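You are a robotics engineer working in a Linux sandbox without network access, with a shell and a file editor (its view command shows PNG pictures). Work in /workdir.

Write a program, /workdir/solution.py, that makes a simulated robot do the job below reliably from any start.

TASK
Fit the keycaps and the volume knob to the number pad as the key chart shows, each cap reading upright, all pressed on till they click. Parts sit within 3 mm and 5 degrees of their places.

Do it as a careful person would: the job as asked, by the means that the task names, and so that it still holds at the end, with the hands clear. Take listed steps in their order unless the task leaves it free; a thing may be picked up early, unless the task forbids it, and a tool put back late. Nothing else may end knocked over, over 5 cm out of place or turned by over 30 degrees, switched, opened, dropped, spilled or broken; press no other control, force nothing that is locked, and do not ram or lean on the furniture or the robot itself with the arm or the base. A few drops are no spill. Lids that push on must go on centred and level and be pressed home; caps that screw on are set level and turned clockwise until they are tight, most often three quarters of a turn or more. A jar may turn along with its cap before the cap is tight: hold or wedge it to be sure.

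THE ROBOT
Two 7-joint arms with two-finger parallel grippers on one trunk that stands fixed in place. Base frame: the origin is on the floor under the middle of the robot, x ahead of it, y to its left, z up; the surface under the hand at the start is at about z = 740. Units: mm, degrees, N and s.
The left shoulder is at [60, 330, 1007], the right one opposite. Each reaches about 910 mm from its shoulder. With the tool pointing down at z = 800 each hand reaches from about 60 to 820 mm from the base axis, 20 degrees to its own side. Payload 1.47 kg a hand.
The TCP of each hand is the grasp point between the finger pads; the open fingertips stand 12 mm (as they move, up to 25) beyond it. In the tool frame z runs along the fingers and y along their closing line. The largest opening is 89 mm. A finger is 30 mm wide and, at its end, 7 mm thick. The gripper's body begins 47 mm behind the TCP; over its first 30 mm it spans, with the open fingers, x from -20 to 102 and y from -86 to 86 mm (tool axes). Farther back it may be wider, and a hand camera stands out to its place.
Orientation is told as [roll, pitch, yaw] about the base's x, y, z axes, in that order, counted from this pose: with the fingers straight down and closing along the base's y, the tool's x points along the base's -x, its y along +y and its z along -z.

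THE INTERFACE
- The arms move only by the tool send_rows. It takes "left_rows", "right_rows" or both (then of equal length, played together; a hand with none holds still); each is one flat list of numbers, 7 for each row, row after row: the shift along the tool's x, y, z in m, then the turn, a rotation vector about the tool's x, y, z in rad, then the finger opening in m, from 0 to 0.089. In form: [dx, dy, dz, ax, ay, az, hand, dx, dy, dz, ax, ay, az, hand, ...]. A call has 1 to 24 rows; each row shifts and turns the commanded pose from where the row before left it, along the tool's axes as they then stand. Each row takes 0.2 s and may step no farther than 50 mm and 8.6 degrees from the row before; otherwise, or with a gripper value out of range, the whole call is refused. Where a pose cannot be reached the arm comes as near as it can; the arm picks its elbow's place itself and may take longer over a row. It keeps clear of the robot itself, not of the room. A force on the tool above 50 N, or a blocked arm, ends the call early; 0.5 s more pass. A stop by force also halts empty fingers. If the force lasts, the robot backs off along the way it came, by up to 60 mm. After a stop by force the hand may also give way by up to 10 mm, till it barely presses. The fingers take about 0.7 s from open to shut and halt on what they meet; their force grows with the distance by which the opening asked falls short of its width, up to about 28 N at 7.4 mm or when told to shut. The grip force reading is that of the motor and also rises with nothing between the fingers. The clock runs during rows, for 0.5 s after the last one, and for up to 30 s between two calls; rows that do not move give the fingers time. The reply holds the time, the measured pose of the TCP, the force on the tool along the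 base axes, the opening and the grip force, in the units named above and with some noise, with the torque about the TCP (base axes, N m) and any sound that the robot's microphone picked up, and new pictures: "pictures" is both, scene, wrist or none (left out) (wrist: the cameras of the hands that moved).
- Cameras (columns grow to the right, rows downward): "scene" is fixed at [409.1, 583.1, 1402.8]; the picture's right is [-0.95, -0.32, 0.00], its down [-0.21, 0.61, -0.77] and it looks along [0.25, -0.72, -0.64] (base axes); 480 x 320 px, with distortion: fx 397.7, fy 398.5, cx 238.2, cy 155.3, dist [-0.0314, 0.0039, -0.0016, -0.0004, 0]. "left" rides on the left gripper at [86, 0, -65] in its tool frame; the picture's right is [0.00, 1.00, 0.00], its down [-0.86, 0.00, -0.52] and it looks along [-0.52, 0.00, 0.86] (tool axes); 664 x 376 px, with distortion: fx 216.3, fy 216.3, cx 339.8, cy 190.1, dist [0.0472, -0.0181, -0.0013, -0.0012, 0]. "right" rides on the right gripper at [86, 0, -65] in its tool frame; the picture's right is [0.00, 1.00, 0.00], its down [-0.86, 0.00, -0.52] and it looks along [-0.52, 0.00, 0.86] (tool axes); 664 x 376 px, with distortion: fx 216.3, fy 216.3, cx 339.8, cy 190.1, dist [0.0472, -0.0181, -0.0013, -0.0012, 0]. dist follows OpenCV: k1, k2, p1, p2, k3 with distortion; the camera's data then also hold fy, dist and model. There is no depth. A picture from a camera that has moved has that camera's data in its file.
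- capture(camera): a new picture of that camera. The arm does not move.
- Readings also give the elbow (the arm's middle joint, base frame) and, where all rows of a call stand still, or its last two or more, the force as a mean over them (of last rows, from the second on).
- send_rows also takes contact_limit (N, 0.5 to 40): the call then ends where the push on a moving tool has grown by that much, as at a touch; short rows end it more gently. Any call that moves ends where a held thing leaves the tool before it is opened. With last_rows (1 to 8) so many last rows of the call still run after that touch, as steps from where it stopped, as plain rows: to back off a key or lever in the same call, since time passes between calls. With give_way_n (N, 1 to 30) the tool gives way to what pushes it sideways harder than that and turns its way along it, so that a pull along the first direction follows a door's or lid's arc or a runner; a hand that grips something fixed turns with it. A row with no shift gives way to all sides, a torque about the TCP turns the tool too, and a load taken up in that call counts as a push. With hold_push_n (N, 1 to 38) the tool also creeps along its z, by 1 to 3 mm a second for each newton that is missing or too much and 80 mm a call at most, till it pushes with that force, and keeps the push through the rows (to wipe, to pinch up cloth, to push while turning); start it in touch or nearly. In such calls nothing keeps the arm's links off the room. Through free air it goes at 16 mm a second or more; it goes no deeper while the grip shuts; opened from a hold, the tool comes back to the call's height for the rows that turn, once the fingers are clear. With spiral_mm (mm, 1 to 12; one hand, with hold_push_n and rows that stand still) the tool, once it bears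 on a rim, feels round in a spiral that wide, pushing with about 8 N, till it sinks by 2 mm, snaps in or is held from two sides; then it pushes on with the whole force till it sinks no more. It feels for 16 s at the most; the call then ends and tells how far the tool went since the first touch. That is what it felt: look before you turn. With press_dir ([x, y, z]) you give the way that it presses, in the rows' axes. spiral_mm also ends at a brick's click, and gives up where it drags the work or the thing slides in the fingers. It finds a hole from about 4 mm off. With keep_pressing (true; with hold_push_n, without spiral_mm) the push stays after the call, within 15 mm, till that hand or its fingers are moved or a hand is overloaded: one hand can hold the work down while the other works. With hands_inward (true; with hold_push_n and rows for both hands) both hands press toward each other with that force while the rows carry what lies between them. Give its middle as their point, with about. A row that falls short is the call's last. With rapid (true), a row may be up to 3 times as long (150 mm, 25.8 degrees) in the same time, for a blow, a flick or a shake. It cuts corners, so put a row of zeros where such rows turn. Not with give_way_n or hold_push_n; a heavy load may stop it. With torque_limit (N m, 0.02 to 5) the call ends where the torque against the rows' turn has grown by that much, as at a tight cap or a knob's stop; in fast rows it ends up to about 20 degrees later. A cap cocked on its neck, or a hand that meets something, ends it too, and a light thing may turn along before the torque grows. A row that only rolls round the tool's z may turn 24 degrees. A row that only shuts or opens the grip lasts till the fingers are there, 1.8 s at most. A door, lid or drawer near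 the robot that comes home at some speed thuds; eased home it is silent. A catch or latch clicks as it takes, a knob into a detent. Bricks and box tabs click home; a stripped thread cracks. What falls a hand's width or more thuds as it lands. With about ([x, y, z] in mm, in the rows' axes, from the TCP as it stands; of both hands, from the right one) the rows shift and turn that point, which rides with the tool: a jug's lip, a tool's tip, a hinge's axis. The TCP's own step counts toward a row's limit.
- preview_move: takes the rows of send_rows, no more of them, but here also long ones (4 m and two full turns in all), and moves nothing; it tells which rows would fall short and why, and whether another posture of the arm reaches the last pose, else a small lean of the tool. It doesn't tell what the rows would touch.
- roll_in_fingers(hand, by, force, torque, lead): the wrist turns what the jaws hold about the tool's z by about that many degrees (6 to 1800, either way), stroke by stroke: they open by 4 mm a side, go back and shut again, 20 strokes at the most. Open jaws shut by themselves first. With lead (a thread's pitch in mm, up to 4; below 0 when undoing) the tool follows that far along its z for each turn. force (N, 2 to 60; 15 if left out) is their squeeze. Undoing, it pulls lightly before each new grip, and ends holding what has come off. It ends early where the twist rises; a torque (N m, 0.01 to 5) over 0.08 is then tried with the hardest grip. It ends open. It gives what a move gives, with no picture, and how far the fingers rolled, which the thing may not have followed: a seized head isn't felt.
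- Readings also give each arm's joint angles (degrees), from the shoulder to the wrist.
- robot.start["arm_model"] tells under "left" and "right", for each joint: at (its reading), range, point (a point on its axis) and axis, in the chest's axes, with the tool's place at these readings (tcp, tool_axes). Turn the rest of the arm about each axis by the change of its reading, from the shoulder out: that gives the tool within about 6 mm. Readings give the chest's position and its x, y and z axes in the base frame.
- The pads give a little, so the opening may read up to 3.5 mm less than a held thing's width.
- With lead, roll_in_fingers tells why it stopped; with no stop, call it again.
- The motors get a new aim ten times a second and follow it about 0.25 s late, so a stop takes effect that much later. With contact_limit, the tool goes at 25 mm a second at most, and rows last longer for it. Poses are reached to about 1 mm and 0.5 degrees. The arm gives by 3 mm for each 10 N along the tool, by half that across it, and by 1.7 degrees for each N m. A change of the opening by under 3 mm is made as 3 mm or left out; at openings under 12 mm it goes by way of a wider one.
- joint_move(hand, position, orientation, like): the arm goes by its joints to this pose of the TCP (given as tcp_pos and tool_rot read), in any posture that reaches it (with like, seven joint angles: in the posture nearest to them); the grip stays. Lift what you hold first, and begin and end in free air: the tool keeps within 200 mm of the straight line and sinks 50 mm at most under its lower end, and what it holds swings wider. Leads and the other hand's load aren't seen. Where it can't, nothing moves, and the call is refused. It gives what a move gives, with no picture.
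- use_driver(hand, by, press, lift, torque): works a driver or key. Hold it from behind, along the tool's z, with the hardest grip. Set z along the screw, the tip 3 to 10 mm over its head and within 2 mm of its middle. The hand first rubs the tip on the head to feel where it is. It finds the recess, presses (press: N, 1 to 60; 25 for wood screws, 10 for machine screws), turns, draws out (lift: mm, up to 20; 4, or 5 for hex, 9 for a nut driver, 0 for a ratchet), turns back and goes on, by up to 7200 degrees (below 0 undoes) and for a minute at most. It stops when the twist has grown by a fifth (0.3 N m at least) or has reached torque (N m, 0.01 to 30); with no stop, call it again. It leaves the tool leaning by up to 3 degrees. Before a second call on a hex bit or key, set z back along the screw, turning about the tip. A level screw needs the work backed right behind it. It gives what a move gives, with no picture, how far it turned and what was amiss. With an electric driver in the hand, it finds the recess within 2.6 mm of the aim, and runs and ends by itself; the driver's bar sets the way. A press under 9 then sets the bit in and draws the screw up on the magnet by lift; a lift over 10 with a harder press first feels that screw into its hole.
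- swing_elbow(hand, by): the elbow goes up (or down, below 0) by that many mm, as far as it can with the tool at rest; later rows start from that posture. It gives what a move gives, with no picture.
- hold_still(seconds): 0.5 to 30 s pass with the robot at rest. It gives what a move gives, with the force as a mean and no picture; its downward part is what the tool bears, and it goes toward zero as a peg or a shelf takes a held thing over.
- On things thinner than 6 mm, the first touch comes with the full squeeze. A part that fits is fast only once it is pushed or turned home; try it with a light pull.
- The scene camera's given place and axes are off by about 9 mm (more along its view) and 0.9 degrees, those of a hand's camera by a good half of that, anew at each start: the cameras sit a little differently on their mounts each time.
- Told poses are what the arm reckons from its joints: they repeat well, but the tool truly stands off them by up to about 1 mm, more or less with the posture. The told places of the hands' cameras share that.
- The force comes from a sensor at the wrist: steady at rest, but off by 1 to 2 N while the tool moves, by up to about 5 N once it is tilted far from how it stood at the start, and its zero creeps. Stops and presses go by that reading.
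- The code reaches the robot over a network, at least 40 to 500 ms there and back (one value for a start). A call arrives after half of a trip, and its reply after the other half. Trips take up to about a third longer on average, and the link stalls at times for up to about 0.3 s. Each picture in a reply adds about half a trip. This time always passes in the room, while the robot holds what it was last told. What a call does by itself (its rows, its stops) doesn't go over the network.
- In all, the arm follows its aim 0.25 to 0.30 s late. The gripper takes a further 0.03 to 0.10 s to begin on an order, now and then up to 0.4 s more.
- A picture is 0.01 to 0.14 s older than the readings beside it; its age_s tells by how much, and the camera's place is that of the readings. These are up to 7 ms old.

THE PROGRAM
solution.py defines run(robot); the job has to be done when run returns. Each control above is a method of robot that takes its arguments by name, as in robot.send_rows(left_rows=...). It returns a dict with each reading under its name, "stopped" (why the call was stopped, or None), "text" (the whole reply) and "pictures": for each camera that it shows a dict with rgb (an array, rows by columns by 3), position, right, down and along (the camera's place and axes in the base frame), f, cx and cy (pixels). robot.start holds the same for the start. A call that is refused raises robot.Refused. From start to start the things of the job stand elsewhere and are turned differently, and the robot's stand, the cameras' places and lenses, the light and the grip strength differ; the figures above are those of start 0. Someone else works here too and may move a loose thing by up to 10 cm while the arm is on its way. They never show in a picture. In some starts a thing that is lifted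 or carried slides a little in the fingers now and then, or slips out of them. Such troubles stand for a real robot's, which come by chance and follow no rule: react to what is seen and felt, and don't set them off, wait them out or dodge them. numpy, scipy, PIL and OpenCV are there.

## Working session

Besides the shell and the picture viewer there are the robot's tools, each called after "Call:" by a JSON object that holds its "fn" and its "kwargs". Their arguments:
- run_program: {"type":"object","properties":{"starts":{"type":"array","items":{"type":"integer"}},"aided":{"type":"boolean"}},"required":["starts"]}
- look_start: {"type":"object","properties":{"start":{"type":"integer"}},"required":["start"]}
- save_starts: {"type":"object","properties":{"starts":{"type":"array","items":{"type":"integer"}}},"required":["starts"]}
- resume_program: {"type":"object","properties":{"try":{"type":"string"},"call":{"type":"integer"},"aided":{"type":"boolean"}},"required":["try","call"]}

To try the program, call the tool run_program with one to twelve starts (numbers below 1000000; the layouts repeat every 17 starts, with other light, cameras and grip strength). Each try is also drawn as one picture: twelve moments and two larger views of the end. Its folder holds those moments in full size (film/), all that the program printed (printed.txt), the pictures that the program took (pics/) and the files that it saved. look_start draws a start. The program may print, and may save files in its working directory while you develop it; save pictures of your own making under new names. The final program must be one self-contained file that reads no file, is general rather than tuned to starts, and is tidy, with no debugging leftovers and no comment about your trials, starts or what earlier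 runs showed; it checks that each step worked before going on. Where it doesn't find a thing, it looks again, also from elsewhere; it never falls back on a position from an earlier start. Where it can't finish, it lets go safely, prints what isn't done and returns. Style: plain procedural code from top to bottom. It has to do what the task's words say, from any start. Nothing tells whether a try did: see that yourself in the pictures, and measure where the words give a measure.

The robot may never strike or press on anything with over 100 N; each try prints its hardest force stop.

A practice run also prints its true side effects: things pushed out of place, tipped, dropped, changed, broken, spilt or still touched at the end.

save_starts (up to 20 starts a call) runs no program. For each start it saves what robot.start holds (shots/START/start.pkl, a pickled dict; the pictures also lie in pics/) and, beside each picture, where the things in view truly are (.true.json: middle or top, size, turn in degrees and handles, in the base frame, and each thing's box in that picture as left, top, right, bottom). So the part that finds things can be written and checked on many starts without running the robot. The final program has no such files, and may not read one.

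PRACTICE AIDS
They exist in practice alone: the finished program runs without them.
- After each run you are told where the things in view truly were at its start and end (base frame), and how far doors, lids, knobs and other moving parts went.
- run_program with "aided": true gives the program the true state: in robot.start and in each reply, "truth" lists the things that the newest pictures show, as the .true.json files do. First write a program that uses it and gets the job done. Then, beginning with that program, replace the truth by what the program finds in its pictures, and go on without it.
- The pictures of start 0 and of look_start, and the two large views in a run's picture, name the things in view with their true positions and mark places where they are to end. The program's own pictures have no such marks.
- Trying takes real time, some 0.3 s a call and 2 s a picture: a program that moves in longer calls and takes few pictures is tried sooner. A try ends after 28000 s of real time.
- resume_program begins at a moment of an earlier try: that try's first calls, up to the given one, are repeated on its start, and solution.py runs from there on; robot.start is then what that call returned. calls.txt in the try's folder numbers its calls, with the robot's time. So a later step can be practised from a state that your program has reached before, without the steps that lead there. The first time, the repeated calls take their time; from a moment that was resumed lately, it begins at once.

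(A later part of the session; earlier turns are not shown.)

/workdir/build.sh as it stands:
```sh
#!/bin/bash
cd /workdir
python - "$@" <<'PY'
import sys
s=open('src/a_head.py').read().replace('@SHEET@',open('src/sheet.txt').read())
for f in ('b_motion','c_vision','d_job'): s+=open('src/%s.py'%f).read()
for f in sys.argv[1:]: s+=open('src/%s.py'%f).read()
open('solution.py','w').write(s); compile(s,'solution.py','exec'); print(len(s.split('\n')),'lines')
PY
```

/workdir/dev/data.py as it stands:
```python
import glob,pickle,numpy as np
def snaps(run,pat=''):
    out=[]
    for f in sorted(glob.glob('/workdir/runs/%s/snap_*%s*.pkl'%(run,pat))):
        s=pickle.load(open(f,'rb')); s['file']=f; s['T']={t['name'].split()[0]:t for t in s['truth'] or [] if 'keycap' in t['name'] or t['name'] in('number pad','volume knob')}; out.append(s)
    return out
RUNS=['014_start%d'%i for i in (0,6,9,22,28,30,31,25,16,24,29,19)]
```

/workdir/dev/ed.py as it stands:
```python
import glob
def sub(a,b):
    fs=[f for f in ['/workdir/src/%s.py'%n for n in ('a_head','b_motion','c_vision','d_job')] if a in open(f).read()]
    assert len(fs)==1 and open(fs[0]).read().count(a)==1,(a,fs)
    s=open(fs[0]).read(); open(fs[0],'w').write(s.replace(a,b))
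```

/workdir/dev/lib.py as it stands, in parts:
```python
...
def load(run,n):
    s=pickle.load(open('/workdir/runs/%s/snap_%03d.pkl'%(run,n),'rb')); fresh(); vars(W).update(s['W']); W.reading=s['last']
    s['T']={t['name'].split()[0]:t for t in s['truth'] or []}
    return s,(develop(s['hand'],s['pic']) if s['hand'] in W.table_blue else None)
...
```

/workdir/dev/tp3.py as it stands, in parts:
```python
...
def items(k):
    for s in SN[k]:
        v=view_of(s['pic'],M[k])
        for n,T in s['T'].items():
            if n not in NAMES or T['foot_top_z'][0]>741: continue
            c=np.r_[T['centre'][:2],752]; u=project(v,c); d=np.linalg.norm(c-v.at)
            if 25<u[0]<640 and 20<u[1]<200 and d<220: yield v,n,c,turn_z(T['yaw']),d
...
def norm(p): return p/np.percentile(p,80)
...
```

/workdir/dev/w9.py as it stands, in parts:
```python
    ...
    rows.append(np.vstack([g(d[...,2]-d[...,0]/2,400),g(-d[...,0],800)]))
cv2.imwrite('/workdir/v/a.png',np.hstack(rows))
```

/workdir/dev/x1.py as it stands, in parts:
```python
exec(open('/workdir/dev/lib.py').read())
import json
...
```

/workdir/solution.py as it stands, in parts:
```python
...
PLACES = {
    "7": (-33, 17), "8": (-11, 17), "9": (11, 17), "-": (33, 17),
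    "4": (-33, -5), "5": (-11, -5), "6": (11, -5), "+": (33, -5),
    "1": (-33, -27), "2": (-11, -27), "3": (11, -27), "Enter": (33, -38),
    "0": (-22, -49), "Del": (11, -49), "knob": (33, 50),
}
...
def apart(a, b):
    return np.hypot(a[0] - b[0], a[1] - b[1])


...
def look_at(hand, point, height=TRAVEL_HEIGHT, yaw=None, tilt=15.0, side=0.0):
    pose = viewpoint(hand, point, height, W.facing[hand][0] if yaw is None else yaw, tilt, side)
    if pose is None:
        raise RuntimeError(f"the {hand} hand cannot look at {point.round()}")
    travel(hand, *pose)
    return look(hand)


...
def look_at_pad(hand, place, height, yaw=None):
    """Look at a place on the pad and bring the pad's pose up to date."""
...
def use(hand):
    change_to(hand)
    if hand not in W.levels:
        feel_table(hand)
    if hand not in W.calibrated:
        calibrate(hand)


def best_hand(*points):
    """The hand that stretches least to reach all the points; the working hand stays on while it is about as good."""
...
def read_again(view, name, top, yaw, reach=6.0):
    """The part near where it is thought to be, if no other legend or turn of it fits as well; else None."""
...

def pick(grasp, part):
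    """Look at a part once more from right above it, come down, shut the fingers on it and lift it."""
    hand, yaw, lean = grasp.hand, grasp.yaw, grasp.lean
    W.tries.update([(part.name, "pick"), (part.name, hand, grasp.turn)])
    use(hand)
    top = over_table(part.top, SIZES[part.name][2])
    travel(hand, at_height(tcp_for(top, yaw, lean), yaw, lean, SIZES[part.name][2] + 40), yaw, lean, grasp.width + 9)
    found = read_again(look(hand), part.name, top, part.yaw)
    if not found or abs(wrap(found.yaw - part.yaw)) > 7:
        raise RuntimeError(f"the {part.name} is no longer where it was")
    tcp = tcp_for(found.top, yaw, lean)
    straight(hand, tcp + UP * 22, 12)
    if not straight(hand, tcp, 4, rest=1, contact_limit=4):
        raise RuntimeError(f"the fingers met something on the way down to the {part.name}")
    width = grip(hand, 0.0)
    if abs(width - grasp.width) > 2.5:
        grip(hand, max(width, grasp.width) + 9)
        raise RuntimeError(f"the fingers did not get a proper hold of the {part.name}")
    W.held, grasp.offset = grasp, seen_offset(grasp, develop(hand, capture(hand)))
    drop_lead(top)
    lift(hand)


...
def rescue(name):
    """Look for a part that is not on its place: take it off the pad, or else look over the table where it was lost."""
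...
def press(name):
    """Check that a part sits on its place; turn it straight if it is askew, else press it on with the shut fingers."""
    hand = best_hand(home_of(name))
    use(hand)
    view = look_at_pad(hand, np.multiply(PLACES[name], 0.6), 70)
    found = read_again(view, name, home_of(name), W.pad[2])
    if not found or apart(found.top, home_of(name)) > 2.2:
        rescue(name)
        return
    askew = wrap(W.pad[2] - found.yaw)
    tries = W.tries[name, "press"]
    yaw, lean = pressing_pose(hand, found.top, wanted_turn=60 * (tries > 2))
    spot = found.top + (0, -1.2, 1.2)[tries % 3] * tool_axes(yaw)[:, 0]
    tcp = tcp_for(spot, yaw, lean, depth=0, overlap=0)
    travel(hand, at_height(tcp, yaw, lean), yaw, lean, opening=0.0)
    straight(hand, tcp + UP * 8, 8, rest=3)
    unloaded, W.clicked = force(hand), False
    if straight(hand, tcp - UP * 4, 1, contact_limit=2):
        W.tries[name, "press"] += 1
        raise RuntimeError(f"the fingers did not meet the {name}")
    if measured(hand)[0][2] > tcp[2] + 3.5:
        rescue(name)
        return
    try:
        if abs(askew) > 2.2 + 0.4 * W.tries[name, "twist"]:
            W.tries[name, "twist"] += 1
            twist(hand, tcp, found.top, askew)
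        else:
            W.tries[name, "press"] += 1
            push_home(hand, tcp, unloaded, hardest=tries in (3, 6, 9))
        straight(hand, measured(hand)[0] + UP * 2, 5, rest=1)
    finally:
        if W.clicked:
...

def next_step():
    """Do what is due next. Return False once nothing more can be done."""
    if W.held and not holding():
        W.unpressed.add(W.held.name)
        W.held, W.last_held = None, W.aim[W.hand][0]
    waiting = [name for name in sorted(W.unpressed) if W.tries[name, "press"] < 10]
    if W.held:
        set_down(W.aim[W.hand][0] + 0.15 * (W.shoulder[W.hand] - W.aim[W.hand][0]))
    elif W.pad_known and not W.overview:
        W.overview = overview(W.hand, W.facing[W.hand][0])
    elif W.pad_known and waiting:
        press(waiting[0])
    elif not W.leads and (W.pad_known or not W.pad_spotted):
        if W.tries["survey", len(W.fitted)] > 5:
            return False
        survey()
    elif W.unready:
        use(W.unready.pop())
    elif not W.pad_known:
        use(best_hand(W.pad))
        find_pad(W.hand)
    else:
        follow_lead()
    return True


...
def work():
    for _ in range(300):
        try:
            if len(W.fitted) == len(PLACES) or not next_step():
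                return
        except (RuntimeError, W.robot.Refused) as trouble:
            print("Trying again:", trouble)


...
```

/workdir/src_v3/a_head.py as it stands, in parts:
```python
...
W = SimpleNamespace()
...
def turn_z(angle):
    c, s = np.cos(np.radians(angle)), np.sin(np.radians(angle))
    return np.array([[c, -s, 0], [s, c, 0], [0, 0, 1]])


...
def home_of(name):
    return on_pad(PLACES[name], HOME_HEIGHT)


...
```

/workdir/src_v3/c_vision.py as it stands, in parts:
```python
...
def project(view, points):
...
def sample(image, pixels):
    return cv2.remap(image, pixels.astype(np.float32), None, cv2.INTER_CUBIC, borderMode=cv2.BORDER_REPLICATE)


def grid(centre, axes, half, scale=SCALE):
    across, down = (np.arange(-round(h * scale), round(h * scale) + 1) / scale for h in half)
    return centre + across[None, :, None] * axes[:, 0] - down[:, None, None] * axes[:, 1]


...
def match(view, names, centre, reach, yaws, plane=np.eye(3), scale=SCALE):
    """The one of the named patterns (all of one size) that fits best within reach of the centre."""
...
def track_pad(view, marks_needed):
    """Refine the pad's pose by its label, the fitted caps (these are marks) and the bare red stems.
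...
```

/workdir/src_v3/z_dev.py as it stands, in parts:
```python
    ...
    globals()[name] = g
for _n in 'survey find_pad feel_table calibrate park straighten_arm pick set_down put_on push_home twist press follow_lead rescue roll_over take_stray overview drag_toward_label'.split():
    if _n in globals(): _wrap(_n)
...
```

```bash
cd /workdir && grep -n -A28 ">press" runs/019_start53/log.txt | sed -n 1,45p | cut -c1-200; python - <<'E'
import pickle,glob
s=pickle.load(open(sorted(glob.glob('/workdir/runs/019_start53/snap_*'))[-1],'rb')); print(s['truth'][:3])
E
```

```text
153: 151.0  >press knob
154- 151.0    #102 l [654.0, 55.4, 834.7] [-0.2, 0.1, 160.8] F [0.0, 0.0, -0.2] w 24.8 J [29, 44, -6, 75, 4, 61, 3]  
155- 153.5    #103 pic 025
156- 153.5    =track_pad 1 -> True
157- 153.5       pad [674.1  17.2 -19.3]
158- 153.5    =read_again knob [721.8  53.5 770. ] -19.29 -> <name=knob top=[721.3  54.3 770. ] yaw=-19.29 score=0.95>
159- 153.5       TRUE knob c[723.0, 54.0, 765.0] yaw-37 tilt0 z[757.0, 772.0] off[-0.2  0.2] dyaw-17 pad[675.0, 18.0] -20
160- 153.5    #105 l [731.2, 62.4, 817.1] [0.0, -6.2, 40.6] F [0.0, -0.2, -0.1] w 0.0 J [18, 64, 12, 44, -17, 70, -110]  
161- 159.6    #106 l [731.1, 62.3, 817.2] [0.0, -6.2, 40.7] F [-0.1, -0.1, 0.0] w 0.0 J [18, 64, 12, 44, -17, 70, -110]  
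162- 160.5    #107 l [730.5, 62.2, 804.6] [0.0, -6.2, 40.7] F [0.0, -0.2, 0.0] w 0.0 J [18, 64, 12, 46, -18, 69, -110]  
163- 162.2    #108 l [730.2, 62.1, 797.7] [0.1, -6.1, 40.7] F [-0.2, 0.0, 0.3] w 0.0 J [18, 65, 12, 46, -18, 68, -110] STOP stopped in row 10 (left hand): the force on the tool changed by as much as w
164- 164.9    >push_home left [730.6  62.3 796.4] [ 0.  -0.2  0. ] False
165- 164.9      #109 l [729.8, 62.1, 797.6] [-0.1, -6.2, 40.7] F [0.7, -0.3, 2.5] w 0.0 J [18, 64, 12, 47, -18, 67, -110]  
166- 166.4      #110 l [729.8, 62.3, 797.4] [-0.5, -6.0, 40.8] F [0.2, -0.4, 7.7] w 0.0 J [18, 64, 12, 48, -17, 67, -110]  
167- 168.2      #111 l [729.9, 62.4, 797.3] [-0.8, -6.0, 40.9] F [-0.5, -0.3, 13.1] w 0.0 J [18, 64, 12, 49, -17, 66, -109]  
168- 169.8      #112 l [729.8, 62.4, 796.2] [-1.2, -6.1, 40.9] F [1.1, -0.4, 16.6] w 0.0 J [18, 63, 12, 50, -18, 65, -109]  ['heard: snap']
169- 171.6    #113 l [729.5, 62.6, 798.3] [0.0, -5.9, 40.7] F [0.1, -0.2, -0.3] w 0.0 J [18, 64, 12, 47, -18, 68, -110]  
170- 173.3  >overview left 40.70
171- 173.3    #114 l [729.7, 62.2, 817.8] [0.0, -5.9, 40.7] F [-0.2, 0.0, -0.3] w 0.0 J [18, 63, 12, 45, -17, 70, -110]  
172- 174.5    #116 l [688.5, 38.9, 899.9] [-0.1, 0.3, 55.5] F [-0.2, 0.0, -0.1] w 0.0 J [18, 54, 14, 49, -11, 78, -96]  
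173- 176.6    #117 pic 026
174- 176.6    =track_pad 1 -> True
175- 176.6       pad [673.7  16.6 -19.5]
176- 176.6  =overview -> view
177- 176.6  >follow_lead
178- 176.6    #119 l [728.5, 200.3, 815.8] [0.0, -0.2, 85.8] F [0.1, 0.0, 0.1] w 0.0 J [7, 52, 8, 64, -7, 64, -80]  
179- 179.6    #120 pic 027
180- 179.6    =read_part <centre=[725.9 150.2] length=22.00 width=18.00 yaw=90.00> -> <name=7 top=[725.7 150.3 751.2] yaw=-168.67 rise=-0.87 score=0.97>
181- 179.6    =choose_grasp view -> <name=7 hand=left turn=180 yaw=11.33 lean=0 width=15.30 serves=True offset=[0. 0. 0.] cost=1.12>
--
211: 206.5  >press 7
212- 206.5    #139 l [609.1, 50.0, 834.0] [-0.3, 0.1, 160.9] F [0.2, -0.1, -0.3] w 21.7 J [32, 36, -6, 89, 4, 55, 6]  
213- 208.4    #140 pic 032
214- 208.4    =track_pad 1 -> True
215- 208.4       pad [673.8  16.8 -19.7]
216- 208.4    =read_again 7 [648.4  43.9 770. ] -19.68 -> <name=7 top=[647.9  44.  770. ] yaw=-20.60 rise=0.99 score=0.97>
217- 208.4       TRUE 7 c[649.0, 45.0, 766.0] yaw-20 tilt0 z[760.0, 772.0] off[-0.7 -0.5] dyaw0 pad[675.0, 18.0] -20
218- 208.4    #142 l [647.7, 44.0, 815.7] [0.3, -0.3, 160.9] F [-0.1, 0.0, 0.0] w 0.0 J [29, 46, -5, 76, 4, 59, 4]  
219- 210.6    #143 l [647.4, 44.1, 803.0] [0.0, -0.1, 160.9] F [0.0, -0.2, -0.2] w 0.0 J [29, 46, -5, 77, 4, 57, 5]  
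220- 212.3    #144 l [647.5, 44.1, 795.8] [0.0, -0.1, 160.9] F [-0.1, 0.0, 0.6] w 0.0 J [29, 47, -5, 77, 4, 56, 4] STOP stopped in row 11 (left hand): the force on the tool changed by as much as was a
221- 215.1    >push_home left [647.9  44.  795. ] [ 0.  -0.2 -0.2] False
222- 215.1      #145 l [647.5, 44.0, 795.7] [0.0, 0.1, 160.9] F [0.3, 0.0, 2.8] w 0.0 J [29, 47, -5, 77, 4, 56, 5]  
223- 216.6      #146 l [647.6, 44.1, 795.5] [0.1, 0.4, 160.9] F [-1.5, 0.5, 8.8] w 0.0 J [29, 47, -5, 77, 4, 56, 4]  
224- 218.3      #147 l [647.4, 44.1, 795.3] [0.1, 0.7, 160.9] F [-1.2, 0.6, 14.1] w 0.0 J [29, 46, -5, 78, 4, 55, 4]  
225- 220.0      #148 l [647.3, 44.1, 795.3] [0.2, 1.2, 160.9] F [-1.4, 0.4, 19.6] w 0.0 J [29, 46, -5, 79, 4, 54, 4]  
[{'name': 'number pad', 'centre': [675.0, 18.0, 754.0], 'size': [102.0, 132.0, 28.0], 'yaw': -20.0, 'tilt': 0, 'foot_top_z': [740.0, 768.0]}, {'name': 'volume knob', 'centre': [723.0, 54.0, 764.0], 'size': [20.0, 20.0, 15.0], 'yaw': -37.0, 'tilt': 0, 'foot_top_z': [756.0, 771.0]}, {'name': 'seven keycap', 'centre': [649.0, 45.0, 765.0], 'size': [17.0, 17.0, 12.0], 'yaw': -20.0, 'tilt': 0, 'foot_top_z': [759.0, 771.0]}]
```

```bash
cd /workdir && cat > dev/x2.py <<'E'
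import sys,glob,re,pickle,numpy as np
wrap=lambda a:(a+180)%360-180
NM=dict(zip('7 8 9 - 4 5 6 + 1 2 3 Enter 0 Del'.split(),'seven eight nine minus four five six plus one two three enter zero point'.split()))
R=[]
for d in sorted(x for g in sys.argv[1:] for x in glob.glob('/workdir/runs/%s_*'%g)):
    L=open(d+'/log.txt').read().split('\n'); T={}
    snaps=sorted(glob.glob(d+'/snap_*'))
    for f in snaps[-14:]:
        for t in pickle.load(open(f,'rb'))['truth'] or []: T[t['name'].split()[0]]=t
    last=int(snaps[-1][-7:-4])
    idx=[i for i,l in enumerate(L) if '>press ' in l]
    for i in idx:
        name=L[i].split()[-1]
        if name=='knob': continue
        j=i+1
        while j<len(L) and not re.match(r'\s*[\d.]+  [>=E]',L[j]): j+=1
        B=L[i:j]; S='\n'.join(B)
        if 'heard: snap' not in S: continue
        n=int(re.findall(r'pic (\d+)',S)[-1])
        if n>=last: continue
        m=re.search(r'=read_again \S+ \[.*?\] (\S+) -> .*?yaw=(\S+)',S); t=re.search(r'TRUE.*?off\[(.*?)\] dyaw(\S+)',S)
        rows=re.findall(r'#\d+ (\w) \[(.*?)\] \[(.*?)\] F \[(.*?)\]',S[S.find('>push_home') if '>push_home' in S else S.find('>twist'):])
        rot=np.array([eval(r[2]) for r in rows]); F=np.array([eval(r[3]) for r in rows]); P=np.array([eval(r[1]) for r in rows])
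        fin=wrap(T[NM[name]]['yaw']-T['number']['yaw'])
        R.append((d[-11:],name,wrap(float(m[2])-float(m[1])),float(t[2]),fin,rows[0][0],rot[0,1],wrap(rot[0,2]-float(m[1])),wrap(rot[-2,2]-rot[0,2]),F[:,2].max(),np.abs(F[:,:2]).max(),t[1]))
A=np.array([r[2:5] for r in R]); print(len(R),'meas-true',np.std(A[:,0]-A[:,1]).round(2),'change',np.std(A[:,2]-A[:,1]).round(2),'before',np.unique(A[:,1],return_counts=True),'after',np.unique(A[:,2],return_counts=True))
print('slope',np.polyfit(A[:,1],A[:,2],1),np.polyfit(A[:,0],A[:,2],1), np.std(A[:,2]-A[:,0]))
for r in R:
    if abs(r[4]-r[3])>=2 or abs(r[4])>=3: print('%s %-5s meas %.1f true %.0f final %.0f %s lean %.0f relyaw %.0f toolturn %.1f F %.0f side %.1f off %s'%r)
E
python dev/x2.py 019 014
```

```text
Traceback (most recent call last):
  File "/workdir/dev/x2.py", line 6, in <module>
    L=open(d+'/log.txt').read().split('\n'); T={}
      ~~~~^^^^^^^^^^^^^^
FileNotFoundError: [Errno 2] No such file or directory: '/workdir/runs/014_start0/log.txt'
```

```bash
cd /workdir && ls runs/*/log.txt | cut -d/ -f2 | cut -c1-3 | uniq -c; python dev/x2.py 019 021 022 023
```

```text
      3 015
      1 016
      3 017
      4 018
     12 019
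      1 020
      1 021
      6 022
      2 023
253 meas-true 7.95 change 7.85 before (array([ -3.,  -2.,  -1.,   0.,   1.,   2.,   3., 126.]), array([  1,  13,  44, 122,  47,  22,   3,   1])) after (array([-3., -2., -1.,  0.,  1.,  2.,  3.]), array([  1,  14,  41, 134,  47,  15,   1]))
slope [0.02106866 0.01887942] [0.64069642 0.03096213] 0.7885991258511861
019_start54 Del   meas 0.7 true 3 final 3 r lean -0 relyaw 75 toolturn 0.0 F 25 side 1.7 off -0.3  0.3
019_start62 3     meas -0.2 true 126 final 1 r lean 12 relyaw 166 toolturn -0.1 F 20 side 1.2 off -125.7  -59.1
022_start14 7     meas -2.1 true -3 final -3 r lean 0 relyaw 177 toolturn 0.1 F 13 side 2.0 off -0.2 -0.2
```

```bash
cd /workdir && cat > dev/x3.py <<'E'
import sys,glob,re,numpy as np
wrap=lambda a:(a+180)%360-180
M=[]
for d in sorted(x for g in sys.argv[1:] for x in glob.glob('/workdir/runs/%s_*'%g)):
    L=open(d+'/log.txt').read().split('\n'); idx=[i for i,l in enumerate(L) if '>press ' in l]; seq={}
    for i in idx:
        name=L[i].split()[-1]
        if name=='knob': continue
        j=i+1
        while j<len(L) and not re.match(r'\s*[\d.]+  [>=E]',L[j]): j+=1
        S='\n'.join(L[i:j])
        m=re.search(r'=read_again \S+ \[.*?\] (\S+) -> .*?yaw=(\S+) rise=(\S+) score=([\d.]+)',S); t=re.search(r'TRUE.*?off\[(.*?)\] dyaw(\S+)',S)
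        if not m or not t: continue
        a=wrap(float(m[2])-float(m[1]))
        seq.setdefault(name,[]).append('%.1f/%s%s%s'%(a,t[2],' T' if '>twist' in S else ' P','!' if 'heard: snap' in S else ''))
        if abs(float(t[2]))<15: M.append((name,a-float(t[2]),float(m[4])))
    for n,s in seq.items():
        if any('T' in x for x in s): print(d[-11:],n,s)
for n in sorted({m[0] for m in M}):
    e=np.array([m[1] for m in M if m[0]==n]); print(n,len(e),e.mean().round(2),e.std().round(2),np.abs(e).max().round(1))
E
python dev/x3.py 017 018 019 021 022 023
```

```text
/017_start0 2 ['-3.8/-3 T', '-1.1/-1 P!']
/017_start6 4 ['-5.6/-6 T', '1.9/2 P!']
/017_start6 2 ['-2.9/-2 T', '-0.1/1 P!']
/017_start9 8 ['4.4/4 T', '0.4/0 P!']
/017_start9 1 ['3.1/3 T', '-0.0/0 P!']
/017_start9 + ['-3.8/-4 T', '-0.2/0 P!']
/017_start9 9 ['3.0/3 T', '-0.0/0 P!']
/018_start1 4 ['-2.6/-2 T', '-0.6/0 P!']
/018_start1 9 ['3.4/3 T', '-0.4/0 P!']
/018_start1 Del ['3.2/3 T', '0.0/0 P!']
018_start16 6 ['3.9/3 T', '-0.1/0 P!']
018_start16 8 ['-4.2/-4 T', '0.2/0 P!']
019_start53 3 ['2.8/4 T', '0.5/0 P!']
019_start53 + ['-1.4/-2 P', '-2.4/0 T', '-1.3/2 P', '1.1/1 P!']
019_start53 9 ['2.5/2 T', '1.7/0 P!']
019_start53 - ['4.6/5 T', '-0.5/0 P!']
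019_start54 - ['2.4/3 T', '-0.2/0 P!']
019_start54 8 ['3.5/4 T', '-1.2/-1 P!']
019_start54 2 ['-3.2/-2 T', '-0.9/0 P!']
019_start54 4 ['-3.2/-2 T', '1.2/1 P!']
019_start55 2 ['-5.1/-4 T', '-0.3/0 P!']
019_start55 7 ['-2.8/-3 T', '-0.1/0 P!']
019_start56 6 ['-2.8/-3 T', '-0.8/-1 P!']
019_start58 8 ['2.3/2 T', '-0.4/0 P!']
019_start58 1 ['-2.7/-2 T', '-0.8/0 P!']
019_start58 9 ['3.8/3 T', '0.0/-1 P!']
019_start58 4 ['3.1/2 T', '-2.6/0 T', '-1.2/1 P!']
019_start58 5 ['2.3/4 T', '3.5/1 T', '0.3/-3 P!']
019_start61 3 ['-2.2/-2 T', '0.2/1 P!']
019_start63 7 ['-4.6/-5 T', '-0.6/0 P!']
019_start65 2 ['-2.4/-1 T', '-1.1/0 P!']
019_start65 3 ['3.6/3 T', '0.3/0 P!']
019_start65 7 ['-5.4/-5 T', '0.3/0 P!']
019_start66 5 ['2.8/0 T', '-1.1/-2 P!']
022_start10 9 ['-2.3/-3 T', '0.3/0 P!']
022_start10 6 ['2.9/3 T', '-0.3/0 P!']
022_start11 7 ['-3.5/-3 T', '-0.3/1 P!']
022_start11 + ['-2.6/-2 T', '1.4/2 P!']
022_start11 Del ['-5.2/-5 T', '0.2/0 P!']
022_start14 2 ['-4.9/-4 T', '-0.4/1 P!']
022_start14 Del ['-3.1/-3 T', '-0.2/0 P!']
022_start16 1 ['-2.7/-2 T', '0.3/1 P!']
022_start16 6 ['-4.5/-4 T', '0.7/0 P!']
022_start16 2 ['-2.4/-2 T', '-0.3/0 P!']
022_start19 6 ['-7.6/-9 T', '0.5/0 P!']
/022_start7 8 ['2.4/2 T', '0.3/0 P!']
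/022_start7 - ['-3.6/-4 T', '0.4/0 P!']
023_start14 1 ['2.9/3 T', '-0.1/0 P!']
/023_start8 3 ['3.3/3 T', '0.1/0 P!']
/023_start8 2 ['4.8/5 T', '-0.2/0 P!']
/023_start8 9 ['4.0/4 T', '0.6/0 P!']
+ 28 -0.27 1.12 3.3
- 27 0.12 0.52 1.7
0 24 0.1 0.82 2.1
1 28 -0.46 0.47 1.3
2 34 -0.69 1.0 4.3
3 27 0.15 0.59 1.3
4 28 -0.29 0.97 2.6
5 30 0.45 1.66 6.5
6 31 0.38 0.61 2.0
7 30 -0.24 0.6 1.4
8 32 0.19 0.49 1.4
9 30 0.16 0.65 1.7
Del 29 -0.4 1.61 6.3
Enter 25 0.05 0.81 1.9
```

```bash
cd /workdir && cat > dev/x4.py <<'E'
exec(open('/workdir/dev/lib.py').read())
ims=[];E=[]
for d in sorted(x for g in sys.argv[1:] for x in glob.glob('/workdir/runs/%s_*'%g)):
    r=d.split('/')[-1]; L=open(d+'/log.txt').read().split('\n'); idx=[i for i,l in enumerate(L) if '>press ' in l]
    for i in idx:
        name=L[i].split()[-1]
        if name=='knob': continue
        j=i+1
        while j<len(L) and '=read_again' not in L[j]: j+=1
        S='\n'.join(L[i:j+2]); n=int(re.findall(r'pic (\d+)',S)[-1])
        m=re.search(r'=read_again \S+ \[.*?\] (\S+) -> .*?yaw=(\S+) rise=(\S+) score=([\d.]+)',L[j])
        if not m: continue
        s=pickle.load(open(d+'/snap_%03d.pkl'%n,'rb')); T={t['name'].split()[0]:t for t in s['truth']}
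        if MN[name] not in T or 'number' not in T: continue
        t=T[MN[name]]; e=wrap(float(m[2])-float(m[1]))-wrap(t['yaw']-T['number']['yaw']); E.append(e)
        if abs(e)>1.7:
            s,v=load(r,n); track_pad(v,1)
            print(r,n,name,'err %.1f'%e,'cap err %.1f'%wrap(float(m[2])-t['yaw']),'tilt',t['tilt'],t['foot_top_z'],'score',m[4],'rise',m[3],'px',project(v,home_of(name)).round(),'dist %.0f'%np.linalg.norm(v.at-home_of(name)))
            pts=grid(home_of(name),turn_z(W.pad[2]),(16,16),5)
            im=sample(v.picture['rgb'],project(v,pts))[...,::-1].copy(); cv2.putText(im,'%s %d %.1f'%(r[-2:],n,e),(2,11),0,0.4,(0,255,255),1); ims.append(im)
print(len(E),np.std(E))
while len(ims)%8: ims.append(ims[0]*0)
cv2.imwrite('/workdir/v/a.png',np.vstack([np.hstack(ims[i:i+8]) for i in range(0,len(ims),8)]))
E
python dev/x4.py 017 018 019 021 022 023
```

```text
017_start0 108 0 err 1.9 cap err 1.3 tilt 0 [760.0, 772.0] score 0.98 rise 0.21 px [311. 102.] dist 136Traceback (most recent call last):
  File "/workdir/dev/x4.py", line 11, in <module>
    m=re.search(r'=read_again \S+ \[.*?\] (\S+) -> .*?yaw=(\S+) rise=(\S+) score=([\d.]+)',L[j])
                                                                                           ~^^^
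IndexError: list index out of range
```

View /workdir/v/a.png

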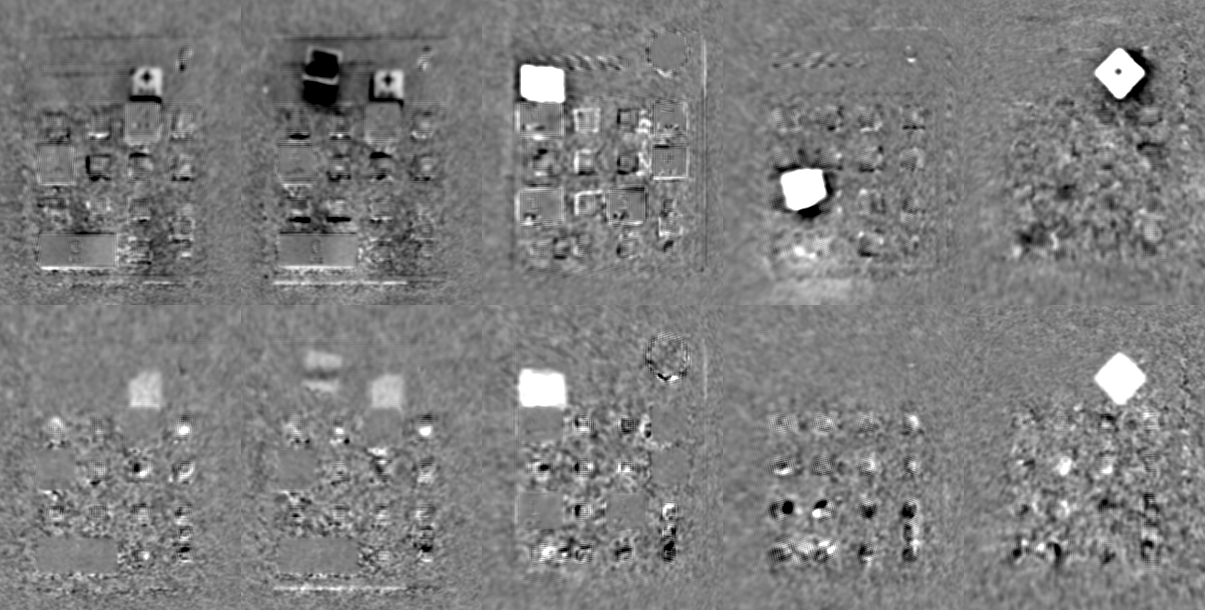

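```bash
cd /workdir && sed -i "s/^        S='\\\\n'.join(L\[i:j+2\])/        if j>=len(L): continue\n&/" dev/x4.py && python dev/x4.py 017 018 019 021 022 023
```

```text
017_start0 108 0 err 1.9 cap err 1.3 tilt 0 [760.0, 772.0] score 0.98 rise 0.21 px [311. 102.] dist 136
019_start53 39 Del err -2.7 cap err -2.3 tilt 0 [760.0, 772.0] score 0.98 rise 1.39 px [333. 162.] dist 140
019_start53 54 6 err 2.0 cap err 2.4 tilt 0 [760.0, 772.0] score 0.96 rise -0.21 px [342. 136.] dist 134
019_start53 68 5 err -1.8 cap err -1.4 tilt 0 [760.0, 772.0] score 0.96 rise 1.25 px [343. 133.] dist 147
019_start53 83 + err -2.4 cap err -1.9 tilt 0 [758.0, 770.0] score 0.94 rise -0.35 px [337. 106.] dist 142
019_start53 84 + err -3.3 cap err -2.8 tilt 0 [758.0, 770.0] score 0.95 rise -1.06 px [338. 106.] dist 142
019_start54 59 Del err -2.3 cap err -2.1 tilt 0 [760.0, 772.0] score 0.98 rise 0.93 px [324.  96.] dist 129
019_start54 73 + err -2.1 cap err -1.9 tilt 0 [760.0, 772.0] score 0.97 rise 2.55 px [363. 133.] dist 133
019_start54 128 Enter err 1.9 cap err 2.2 tilt 0 [760.0, 772.0] score 0.96 rise 1.37 px [313. 109.] dist 131
019_start54 143 0 err 2.1 cap err 2.6 tilt 0 [760.0, 772.0] score 0.96 rise 0.28 px [313. 105.] dist 135
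019_start58 75 2 err -2.7 cap err -3.0 tilt 0 [760.0, 772.0] score 0.97 rise -0.02 px [317. 114.] dist 131
019_start58 98 4 err -2.6 cap err -3.0 tilt 0 [760.0, 772.0] score 0.97 rise 2.50 px [361. 118.] dist 131
019_start58 99 4 err -2.2 cap err -2.5 tilt 0 [760.0, 772.0] score 0.97 rise 2.62 px [360. 119.] dist 131
019_start58 110 + err 1.9 cap err 1.6 tilt 0 [760.0, 772.0] score 0.96 rise 0.97 px [353. 137.] dist 134
019_start58 117 Del err 1.9 cap err 1.6 tilt 0 [760.0, 772.0] score 0.96 rise 2.18 px [329.  84.] dist 127
019_start58 126 0 err -1.8 cap err -2.2 tilt 0 [760.0, 772.0] score 0.98 rise 2.17 px [369. 138.] dist 135
019_start58 137 5 err 2.5 cap err 2.1 tilt 0 [760.0, 772.0] score 0.98 rise 0.50 px [344. 119.] dist 130
019_start58 138 5 err 3.3 cap err 2.9 tilt 0 [760.0, 772.0] score 0.96 rise 0.28 px [345. 119.] dist 131
019_start65 112 + err -2.2 cap err -2.2 tilt 0 [760.0, 772.0] score 0.95 rise 1.06 px [310. 109.] dist 126
019_start65 144 Del err 2.5 cap err 2.3 tilt 0 [760.0, 772.0] score 0.97 rise 2.36 px [324.  73.] dist 125
019_start66 44 5 err 2.8 cap err 2.7 tilt 0 [760.0, 772.0] score 0.97 rise 1.15 px [334. 123.] dist 128
019_start66 106 Del err 2.3 cap err 2.2 tilt 0 [760.0, 772.0] score 0.97 rise 3.43 px [329.  92.] dist 125
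022_start14 79 5 err -6.5 cap err -6.5 tilt 33 [758.0, 777.0] score 0.90 rise -14.25 px [329. 130.] dist 132
022_start19 80 2 err 4.3 cap err 4.2 tilt 25 [758.0, 777.0] score 0.87 rise -3.98 px [323. 137.] dist 134
022_start7 188 Del err -6.3 cap err -6.7 tilt 27 [758.0, 778.0] score 0.98 rise -5.95 px [316.  83.] dist 119
023_start8 122 Del err -2.5 cap err -2.9 tilt 0 [760.0, 772.0] score 0.98 rise -0.03 px [322.  98.] dist 132
023_start8 136 4 err 2.2 cap err 1.7 tilt 0 [760.0, 772.0] score 0.97 rise 0.33 px [328. 109.] dist 132
404 0.9933866604455984
```

```bash
cd /workdir && python - <<'E'
exec(open('/workdir/dev/ed.py').read())
sub('''def pick(grasp, part):''','''def read_at_home(view, name):
    found = read_again(view, name, home_of(name), W.pad[2])
    return found if found and apart(found.top, home_of(name)) < 2.2 else None


def pick(grasp, part):''')
sub('''    view = look_at_pad(hand, np.multiply(PLACES[name], 0.6), 70)
    found = read_again(view, name, home_of(name), W.pad[2])
    if not found or apart(found.top, home_of(name)) > 2.2:
        rescue(name)
        return
    askew = wrap(W.pad[2] - found.yaw)
''','''    found = read_at_home(look_at_pad(hand, np.multiply(PLACES[name], 0.6), 70), name)
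    if not found:
        rescue(name)
        return
    closer = read_at_home(look_at(hand, found.top, tilt=10), name) or found
    askew = (wrap(W.pad[2] - found.yaw) + wrap(W.pad[2] - closer.yaw)) / 2
''')
sub('''abs(askew) > 2.2 + 0.4''','''abs(askew) > 1.9 + 0.4''')
sub('''def next_step():
    """Do what is due next. Return False once nothing more can be done."""''','''def all_in_place():
    """Look the finished pad over. A part that is not seen on its place from any side counts as lost."""
    use(best_hand(W.pad))
    unseen = sorted(W.fitted)
    for height, turn in ((90, 0), (80, 0), (70, 45), (70, 45), (70, 45)):
        middle = 0.6 * np.mean([PLACES[name] for name in unseen], axis=0)
        view = look_at_pad(W.hand, middle, height, W.facing[W.hand][0] + turn)
        unseen = [name for name in unseen if not read_at_home(view, name)]
        if not unseen:
            return True
    W.fitted.difference_update(unseen)
    W.astray.update(unseen)
    return False


def next_step():
    """Do what is due next. Return False once all is done or nothing more can be done."""''')
sub('''    elif W.pad_known and not W.overview:''','''    elif W.pad_known and len(W.fitted) == len(PLACES):
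        return not all_in_place()
    elif W.pad_known and not W.overview:''')
sub('''            if len(W.fitted) == len(PLACES) or not next_step():''','''            if not next_step():''')
E
sed -i "s/overview drag_toward_label'/overview all_in_place'/" src/z_dev.py && ./build.sh z_dev && grep -n "def press(" -A14 solution.py
```

```text
1414 lines
1187:def press(name):
1188-    """Check that a part sits on its place; turn it straight if it is askew, else press it on with the shut fingers."""
1189-    hand = best_hand(home_of(name))
1190-    use(hand)
1191-    found = read_at_home(look_at_pad(hand, np.multiply(PLACES[name], 0.6), 70), name)
1192-    if not found:
1193-        rescue(name)
1194-        return
1195-    closer = read_at_home(look_at(hand, found.top, tilt=10), name) or found
1196-    askew = (wrap(W.pad[2] - found.yaw) + wrap(W.pad[2] - closer.yaw)) / 2
1197-    tries = W.tries[name, "press"]
1198-    yaw, lean = pressing_pose(hand, found.top, wanted_turn=60 * (tries > 2))
1199-    spot = found.top + (0, -1.2, 1.2)[tries % 3] * tool_axes(yaw)[:, 0]
1200-    tcp = tcp_for(spot, yaw, lean, depth=0, overlap=0)
1201-    travel(hand, at_height(tcp, yaw, lean), yaw, lean, opening=0.0)
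```

Call:
{"fn": "run_program", "kwargs": {"starts": [53,58,65,66,104,113], "aided": true}}

```text
start 53: the program ran to its end; ended at 1084 s after 787 calls; force stops 0; side effects: none; picture: runs/025_start53/film.png
truly, at the start (base frame, mm): number pad middle [675.0, 18.0, 754.0], turned -20.0 degrees; volume knob middle [533.0, -19.0, 747.0], turned -17.0 degrees; seven keycap middle [727.0, 152.0, 746.0], turned -169.0 degrees; eight keycap middle [538.0, 177.0, 746.0], turned -53.0 degrees; nine keycap middle [449.0, -74.0, 746.0], turned -93.0 degrees; minus keycap middle [483.0, 210.0, 746.0], turned 12.0 degrees; four keycap middle [634.0, 243.0, 746.0], turned 96.0 degrees; five keycap middle [490.0, -44.0, 746.0], turned -81.0 degrees; six keycap middle [646.0, -231.0, 746.0], turned -134.0 degrees; plus keycap middle [492.0, -89.0, 746.0], turned 4.0 degrees; one keycap middle [472.0, 4.0, 746.0], turned -130.0 degrees; two keycap middle [665.0, 200.0, 746.0], turned -144.0 degrees; three keycap middle [731.0, -177.0, 746.0], turned -79.0 degrees; enter keycap middle [548.0, -111.0, 746.0], turned 32.0 degrees; zero keycap middle [366.0, 168.0, 746.0], turned 54.0 degrees; point keycap middle [541.0, 66.0, 746.0], turned 159.0 degrees
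truly, at the end (base frame, mm): number pad middle [675.0, 18.0, 754.0], turned -20.0 degrees; volume knob middle [723.0, 54.0, 764.0], turned -28.0 degrees; seven keycap middle [649.0, 45.0, 765.0], turned -19.0 degrees; eight keycap middle [670.0, 38.0, 765.0], turned -19.0 degrees; nine keycap middle [691.0, 30.0, 765.0], turned -20.0 degrees; minus keycap middle [711.0, 23.0, 765.0], turned -22.0 degrees; four keycap middle [642.0, 24.0, 765.0], turned -20.0 degrees; five keycap middle [663.0, 17.0, 765.0], turned -20.0 degrees; six keycap middle [683.0, 10.0, 765.0], turned -20.0 degrees; plus keycap middle [704.0, 2.0, 765.0], turned -20.0 degrees; one keycap middle [634.0, 4.0, 765.0], turned -20.0 degrees; two keycap middle [655.0, -4.0, 765.0], turned -20.0 degrees; three keycap middle [676.0, -11.0, 765.0], turned -21.0 degrees; enter keycap middle [693.0, -29.0, 765.0], turned -20.0 degrees; zero keycap middle [637.0, -21.0, 765.0], turned -20.0 degrees; point keycap middle [668.0, -32.0, 765.0], turned -21.0 degrees
Trying again: the left hand was stopped: stopped in row 5 (left hand): the held thing left the tool; the commanded pose is now the measured one
Trying again: the Del has slid in the fingers
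All parts are on and have clicked.

start 58: the program ran to its end; ended at 1255 s after 747 calls; force stops 0; side effects: none; picture: runs/025_start58/film.png
truly, at the start (base frame, mm): number pad middle [702.0, -177.0, 754.0], turned 2.0 degrees; volume knob middle [493.0, -97.0, 747.0], turned 137.0 degrees; seven keycap middle [509.0, -22.0, 746.0], turned 116.0 degrees; eight keycap middle [562.0, -184.0, 746.0], turned -43.0 degrees; nine keycap middle [501.0, -390.0, 746.0], turned -133.0 degrees; minus keycap middle [541.0, -268.0, 746.0], turned -25.0 degrees; four keycap middle [515.0, 80.0, 746.0], turned -19.0 degrees; five keycap middle [700.0, 123.0, 746.0], turned 178.0 degrees; six keycap middle [642.0, -330.0, 746.0], turned 35.0 degrees; plus keycap middle [387.0, -213.0, 746.0], turned 113.0 degrees; one keycap middle [683.0, 10.0, 746.0], turned 23.0 degrees; two keycap middle [440.0, -203.0, 746.0], turned 154.0 degrees; three keycap middle [490.0, 33.0, 746.0], turned -3.0 degrees; enter keycap middle [619.0, -74.0, 746.0], turned 130.0 degrees; zero keycap middle [381.0, 103.0, 746.0], turned 56.0 degrees; point keycap middle [467.0, 112.0, 746.0], turned -75.0 degrees
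truly, at the end (base frame, mm): number pad middle [702.0, -177.0, 754.0], turned 2.0 degrees; volume knob middle [733.0, -126.0, 764.0], turned 76.0 degrees; nine keycap middle [712.0, -159.0, 765.0], turned 1.0 degrees; minus keycap middle [734.0, -159.0, 765.0], turned 2.0 degrees; five keycap middle [691.0, -182.0, 765.0], turned 1.0 degrees; six keycap middle [713.0, -181.0, 765.0], turned 1.0 degrees; plus keycap middle [735.0, -181.0, 765.0], turned 2.0 degrees; two keycap middle [692.0, -204.0, 765.0], turned 2.0 degrees; three keycap middle [714.0, -203.0, 765.0], turned 3.0 degrees; enter keycap middle [736.0, -214.0, 765.0], turned 2.0 degrees; zero keycap middle [682.0, -226.0, 765.0], turned 2.0 degrees; point keycap middle [714.0, -225.0, 765.0], turned 4.0 degrees; thumb nut middle [460.0, 435.0, 746.0], turned 90.0 degrees; blade fuse middle [552.0, -457.0, 752.0], turned -90.0 degrees; boot stick middle [582.0, 454.0, 767.0], turned -180.0 degrees; blade fuse middle [552.0, -413.0, 752.0], turned -90.0 degrees
Trying again: the 5 is no longer where it was
All parts are on and have clicked.

start 65: the program ran to its end; ended at 1467 s after 944 calls; force stops 0; side effects: none; picture: runs/025_start65/film.png
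truly, at the start (base frame, mm): number pad middle [697.0, -64.0, 754.0], turned 93.0 degrees; volume knob middle [753.0, -281.0, 747.0], turned -45.0 degrees; seven keycap middle [664.0, 134.0, 746.0], turned 88.0 degrees; eight keycap middle [730.0, 52.0, 746.0], turned 6.0 degrees; nine keycap middle [593.0, -53.0, 746.0], turned 153.0 degrees; minus keycap middle [641.0, -195.0, 746.0], turned -138.0 degrees; four keycap middle [573.0, -108.0, 746.0], turned -134.0 degrees; five keycap middle [603.0, 110.0, 746.0], turned -44.0 degrees; six keycap middle [513.0, -192.0, 746.0], turned -49.0 degrees; plus keycap middle [461.0, -79.0, 746.0], turned 34.0 degrees; one keycap middle [767.0, 115.0, 746.0], turned 86.0 degrees; two keycap middle [572.0, 44.0, 746.0], turned -144.0 degrees; three keycap middle [666.0, -266.0, 746.0], turned -161.0 degrees; enter keycap middle [770.0, -196.0, 746.0], turned -175.0 degrees; zero keycap middle [716.0, -182.0, 746.0], turned 159.0 degrees; point keycap middle [729.0, 210.0, 746.0], turned -132.0 degrees
truly, at the end (base frame, mm): point keycap middle [746.0, -51.0, 765.0], turned 90.0 degrees; thumb nut middle [510.0, 485.0, 746.0], turned 90.0 degrees; thumb nut middle [518.0, 430.0, 746.0], turned 90.0 degrees; boot stick middle [632.0, 504.0, 767.0], turned -180.0 degrees; battery shell middle [615.0, -580.0, 748.0], turned -90.0 degrees; blade fuse middle [602.0, -407.0, 752.0], turned -90.0 degrees; clip-on fan middle [610.0, 415.0, 747.0], turned -96.0 degrees; radio card middle [666.0, 504.0, 759.0], turned -90.0 degrees; large foam holder middle [670.0, 530.0, 745.0], turned -90.0 degrees; contact block middle [650.0, -385.0, 755.0], turned -90.0 degrees; small foam holder middle [650.0, -385.0, 745.0], turned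 -90.0 degrees; memory module middle [704.0, 530.0, 759.0], turned -180.0 degrees; copper heat sink middle [705.0, 415.0, 751.0], turned -86.0 degrees; guard board middle [697.0, -385.0, 753.0], turned -90.0 degrees; memory module middle [740.0, 530.0, 759.0], turned -180.0 degrees; battery cover middle [735.0, -580.0, 747.0], turned -90.0 degrees
Trying again: the - has slid in the fingers
Trying again: the - has slid in the fingers
Trying again: the Enter has slid in the fingers
Trying again: the 2 has slid in the fingers
Trying again: the fingers did not get a proper hold of the 5
Trying again: the 6 has slid in the fingers
Trying again: the 6 has slid in the fingers
Trying again: the Del has slid in the fingers
All parts are on and have clicked.

start 66: the program ran to its end; ended at 960 s after 727 calls; force stops 0; side effects: none; picture: runs/025_start66/film.png
truly, at the start (base frame, mm): number pad middle [553.0, -103.0, 754.0], turned 97.0 degrees; volume knob middle [433.0, -265.0, 747.0], turned 38.0 degrees; seven keycap middle [668.0, 16.0, 746.0], turned -158.0 degrees; eight keycap middle [488.0, 159.0, 746.0], turned -161.0 degrees; nine keycap middle [435.0, -129.0, 746.0], turned 54.0 degrees; minus keycap middle [645.0, 61.0, 746.0], turned 165.0 degrees; four keycap middle [736.0, -170.0, 746.0], turned 164.0 degrees; five keycap middle [458.0, -17.0, 746.0], turned 146.0 degrees; six keycap middle [569.0, -327.0, 746.0], turned -109.0 degrees; plus keycap middle [587.0, -274.0, 746.0], turned -10.0 degrees; one keycap middle [415.0, -170.0, 746.0], turned 159.0 degrees; two keycap middle [608.0, 189.0, 746.0], turned -88.0 degrees; three keycap middle [589.0, -211.0, 746.0], turned 68.0 degrees; enter keycap middle [650.0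, -219.0, 746.0], turned 177.0 degrees; zero keycap middle [649.0, -316.0, 746.0], turned 72.0 degrees; point keycap middle [556.0, 82.0, 746.0], turned -159.0 degrees
truly, at the end (base frame, mm): number pad middle [553.0, -102.0, 754.0], turned 97.0 degrees; volume knob middle [500.0, -76.0, 764.0], turned 47.0 degrees; seven keycap middle [540.0, -137.0, 765.0], turned 96.0 degrees; eight keycap middle [538.0, -115.0, 765.0], turned 97.0 degrees; nine keycap middle [535.0, -94.0, 765.0], turned 96.0 degrees; minus keycap middle [532.0, -72.0, 765.0], turned 97.0 degrees; four keycap middle [562.0, -135.0, 765.0], turned 97.0 degrees; five keycap middle [560.0, -113.0, 765.0], turned 97.0 degrees; six keycap middle [557.0, -91.0, 765.0], turned 98.0 degrees; plus keycap middle [554.0, -69.0, 765.0], turned 99.0 degrees; one keycap middle [584.0, -132.0, 765.0], turned 96.0 degrees; two keycap middle [581.0, -110.0, 765.0], turned 97.0 degrees; three keycap middle [579.0, -88.0, 765.0], turned 97.0 degrees; enter keycap middle [587.0, -65.0, 765.0], turned 97.0 degrees; zero keycap middle [604.0, -119.0, 765.0], turned 96.0 degrees; point keycap middle [601.0, -86.0, 765.0], turned 99.0 degrees
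Trying again: the left hand was stopped: stopped in row 4 (left hand): the held thing left the tool; the commanded pose is now the measured one
All parts are on and have clicked.

start 104: the program ran to its end; ended at 1305 s after 907 calls; force stops 0; side effects: none; picture: runs/025_start104/film.png
truly, at the start (base frame, mm): number pad middle [675.0, 18.0, 754.0], turned -20.0 degrees; volume knob middle [533.0, -19.0, 747.0], turned -17.0 degrees; seven keycap middle [727.0, 152.0, 746.0], turned -169.0 degrees; eight keycap middle [538.0, 177.0, 746.0], turned -53.0 degrees; nine keycap middle [449.0, -74.0, 746.0], turned -93.0 degrees; minus keycap middle [483.0, 210.0, 746.0], turned 12.0 degrees; four keycap middle [634.0, 243.0, 746.0], turned 96.0 degrees; five keycap middle [490.0, -44.0, 746.0], turned -81.0 degrees; six keycap middle [646.0, -231.0, 746.0], turned -134.0 degrees; plus keycap middle [492.0, -89.0, 746.0], turned 4.0 degrees; one keycap middle [472.0, 4.0, 746.0], turned -130.0 degrees; two keycap middle [665.0, 200.0, 746.0], turned -144.0 degrees; three keycap middle [731.0, -177.0, 746.0], turned -79.0 degrees; enter keycap middle [548.0, -111.0, 746.0], turned 32.0 degrees; zero keycap middle [366.0, 168.0, 746.0], turned 54.0 degrees; point keycap middle [541.0, 66.0, 746.0], turned 159.0 degrees
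truly, at the end (base frame, mm): number pad middle [675.0, 18.0, 754.0], turned -20.0 degrees; volume knob middle [723.0, 54.0, 764.0], turned -59.0 degrees; seven keycap middle [649.0, 45.0, 765.0], turned -19.0 degrees; eight keycap middle [670.0, 38.0, 765.0], turned -21.0 degrees; nine keycap middle [691.0, 31.0, 765.0], turned -19.0 degrees; minus keycap middle [712.0, 23.0, 765.0], turned -19.0 degrees; four keycap middle [642.0, 25.0, 765.0], turned -21.0 degrees; five keycap middle [663.0, 17.0, 765.0], turned -20.0 degrees; six keycap middle [683.0, 10.0, 765.0], turned -21.0 degrees; plus keycap middle [704.0, 2.0, 765.0], turned -21.0 degrees; one keycap middle [635.0, 4.0, 765.0], turned -19.0 degrees; two keycap middle [655.0, -4.0, 765.0], turned -20.0 degrees; three keycap middle [676.0, -11.0, 765.0], turned -20.0 degrees; enter keycap middle [693.0, -29.0, 765.0], turned -20.0 degrees; zero keycap middle [638.0, -21.0, 765.0], turned -20.0 degrees; point keycap middle [669.0, -32.0, 765.0], turned -19.0 degrees
Trying again: the 7 has slid in the fingers
Trying again: the left hand was stopped: stopped in row 5 (left hand): the held thing left the tool; the commanded pose is now the measured one
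Trying again: the 1 has slid in the fingers
Trying again: the 4 has slid in the fingers
All parts are on and have clicked.

start 113: the program ran to its end; ended at 1298 s after 924 calls; force stops 0; side effects: none; picture: runs/025_start113/film.png
truly, at the start (base frame, mm): number pad middle [717.0, 22.0, 754.0], turned -2.0 degrees; volume knob middle [656.0, 154.0, 747.0], turned 134.0 degrees; seven keycap middle [583.0, 84.0, 746.0], turned -48.0 degrees; eight keycap middle [618.0, 374.0, 746.0], turned 106.0 degrees; nine keycap middle [574.0, 159.0, 746.0], turned 102.0 degrees; minus keycap middle [449.0, 265.0, 746.0], turned -45.0 degrees; four keycap middle [527.0, 208.0, 746.0], turned 174.0 degrees; five keycap middle [675.0, 321.0, 746.0], turned 52.0 degrees; six keycap middle [804.0, -153.0, 746.0], turned -159.0 degrees; plus keycap middle [613.0, 147.0, 746.0], turned 24.0 degrees; one keycap middle [724.0, -108.0, 746.0], turned 112.0 degrees; two keycap middle [766.0, 199.0, 746.0], turned 109.0 degrees; three keycap middle [598.0, -59.0, 746.0], turned 123.0 degrees; enter keycap middle [488.0, 117.0, 746.0], turned -62.0 degrees; zero keycap middle [596.0, -12.0, 746.0], turned 170.0 degrees; point keycap middle [501.0, 47.0, 746.0], turned 64.0 degrees
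truly, at the end (base frame, mm): number pad middle [717.0, 22.0, 754.0], turned -2.0 degrees; volume knob middle [752.0, 71.0, 764.0], turned 138.0 degrees; seven keycap middle [685.0, 41.0, 765.0], turned -2.0 degrees; eight keycap middle [707.0, 40.0, 765.0], turned -2.0 degrees; nine keycap middle [729.0, 39.0, 765.0], turned -2.0 degrees; minus keycap middle [751.0, 38.0, 765.0], turned -2.0 degrees; four keycap middle [684.0, 19.0, 765.0], turned -3.0 degrees; five keycap middle [706.0, 18.0, 765.0], turned -2.0 degrees; six keycap middle [728.0, 17.0, 765.0], turned -2.0 degrees; plus keycap middle [750.0, 16.0, 765.0], turned -2.0 degrees; one keycap middle [683.0, -3.0, 765.0], turned -1.0 degrees; two keycap middle [705.0, -4.0, 765.0], turned -3.0 degrees; three keycap middle [727.0, -5.0, 765.0], turned -2.0 degrees; enter keycap middle [748.0, -17.0, 765.0], turned -2.0 degrees; zero keycap middle [693.0, -26.0, 765.0], turned -2.0 degrees; point keycap middle [726.0, -27.0, 765.0], turned -2.0 degrees
Trying again: the 1 has slid in the fingers
Trying again: the left hand was stopped: stopped in row 10 (left hand): the held thing left the tool; the commanded pose is now the measured one
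Trying again: the right hand was stopped: stopped in row 11 (right hand): the held thing left the tool; the commanded pose is now the measured one
Trying again: the left hand was stopped: stopped in row 22 (left hand): the held thing left the tool; the commanded pose is now the measured one
Trying again: the 4 has slid in the fingers
All parts are on and have clicked.
```

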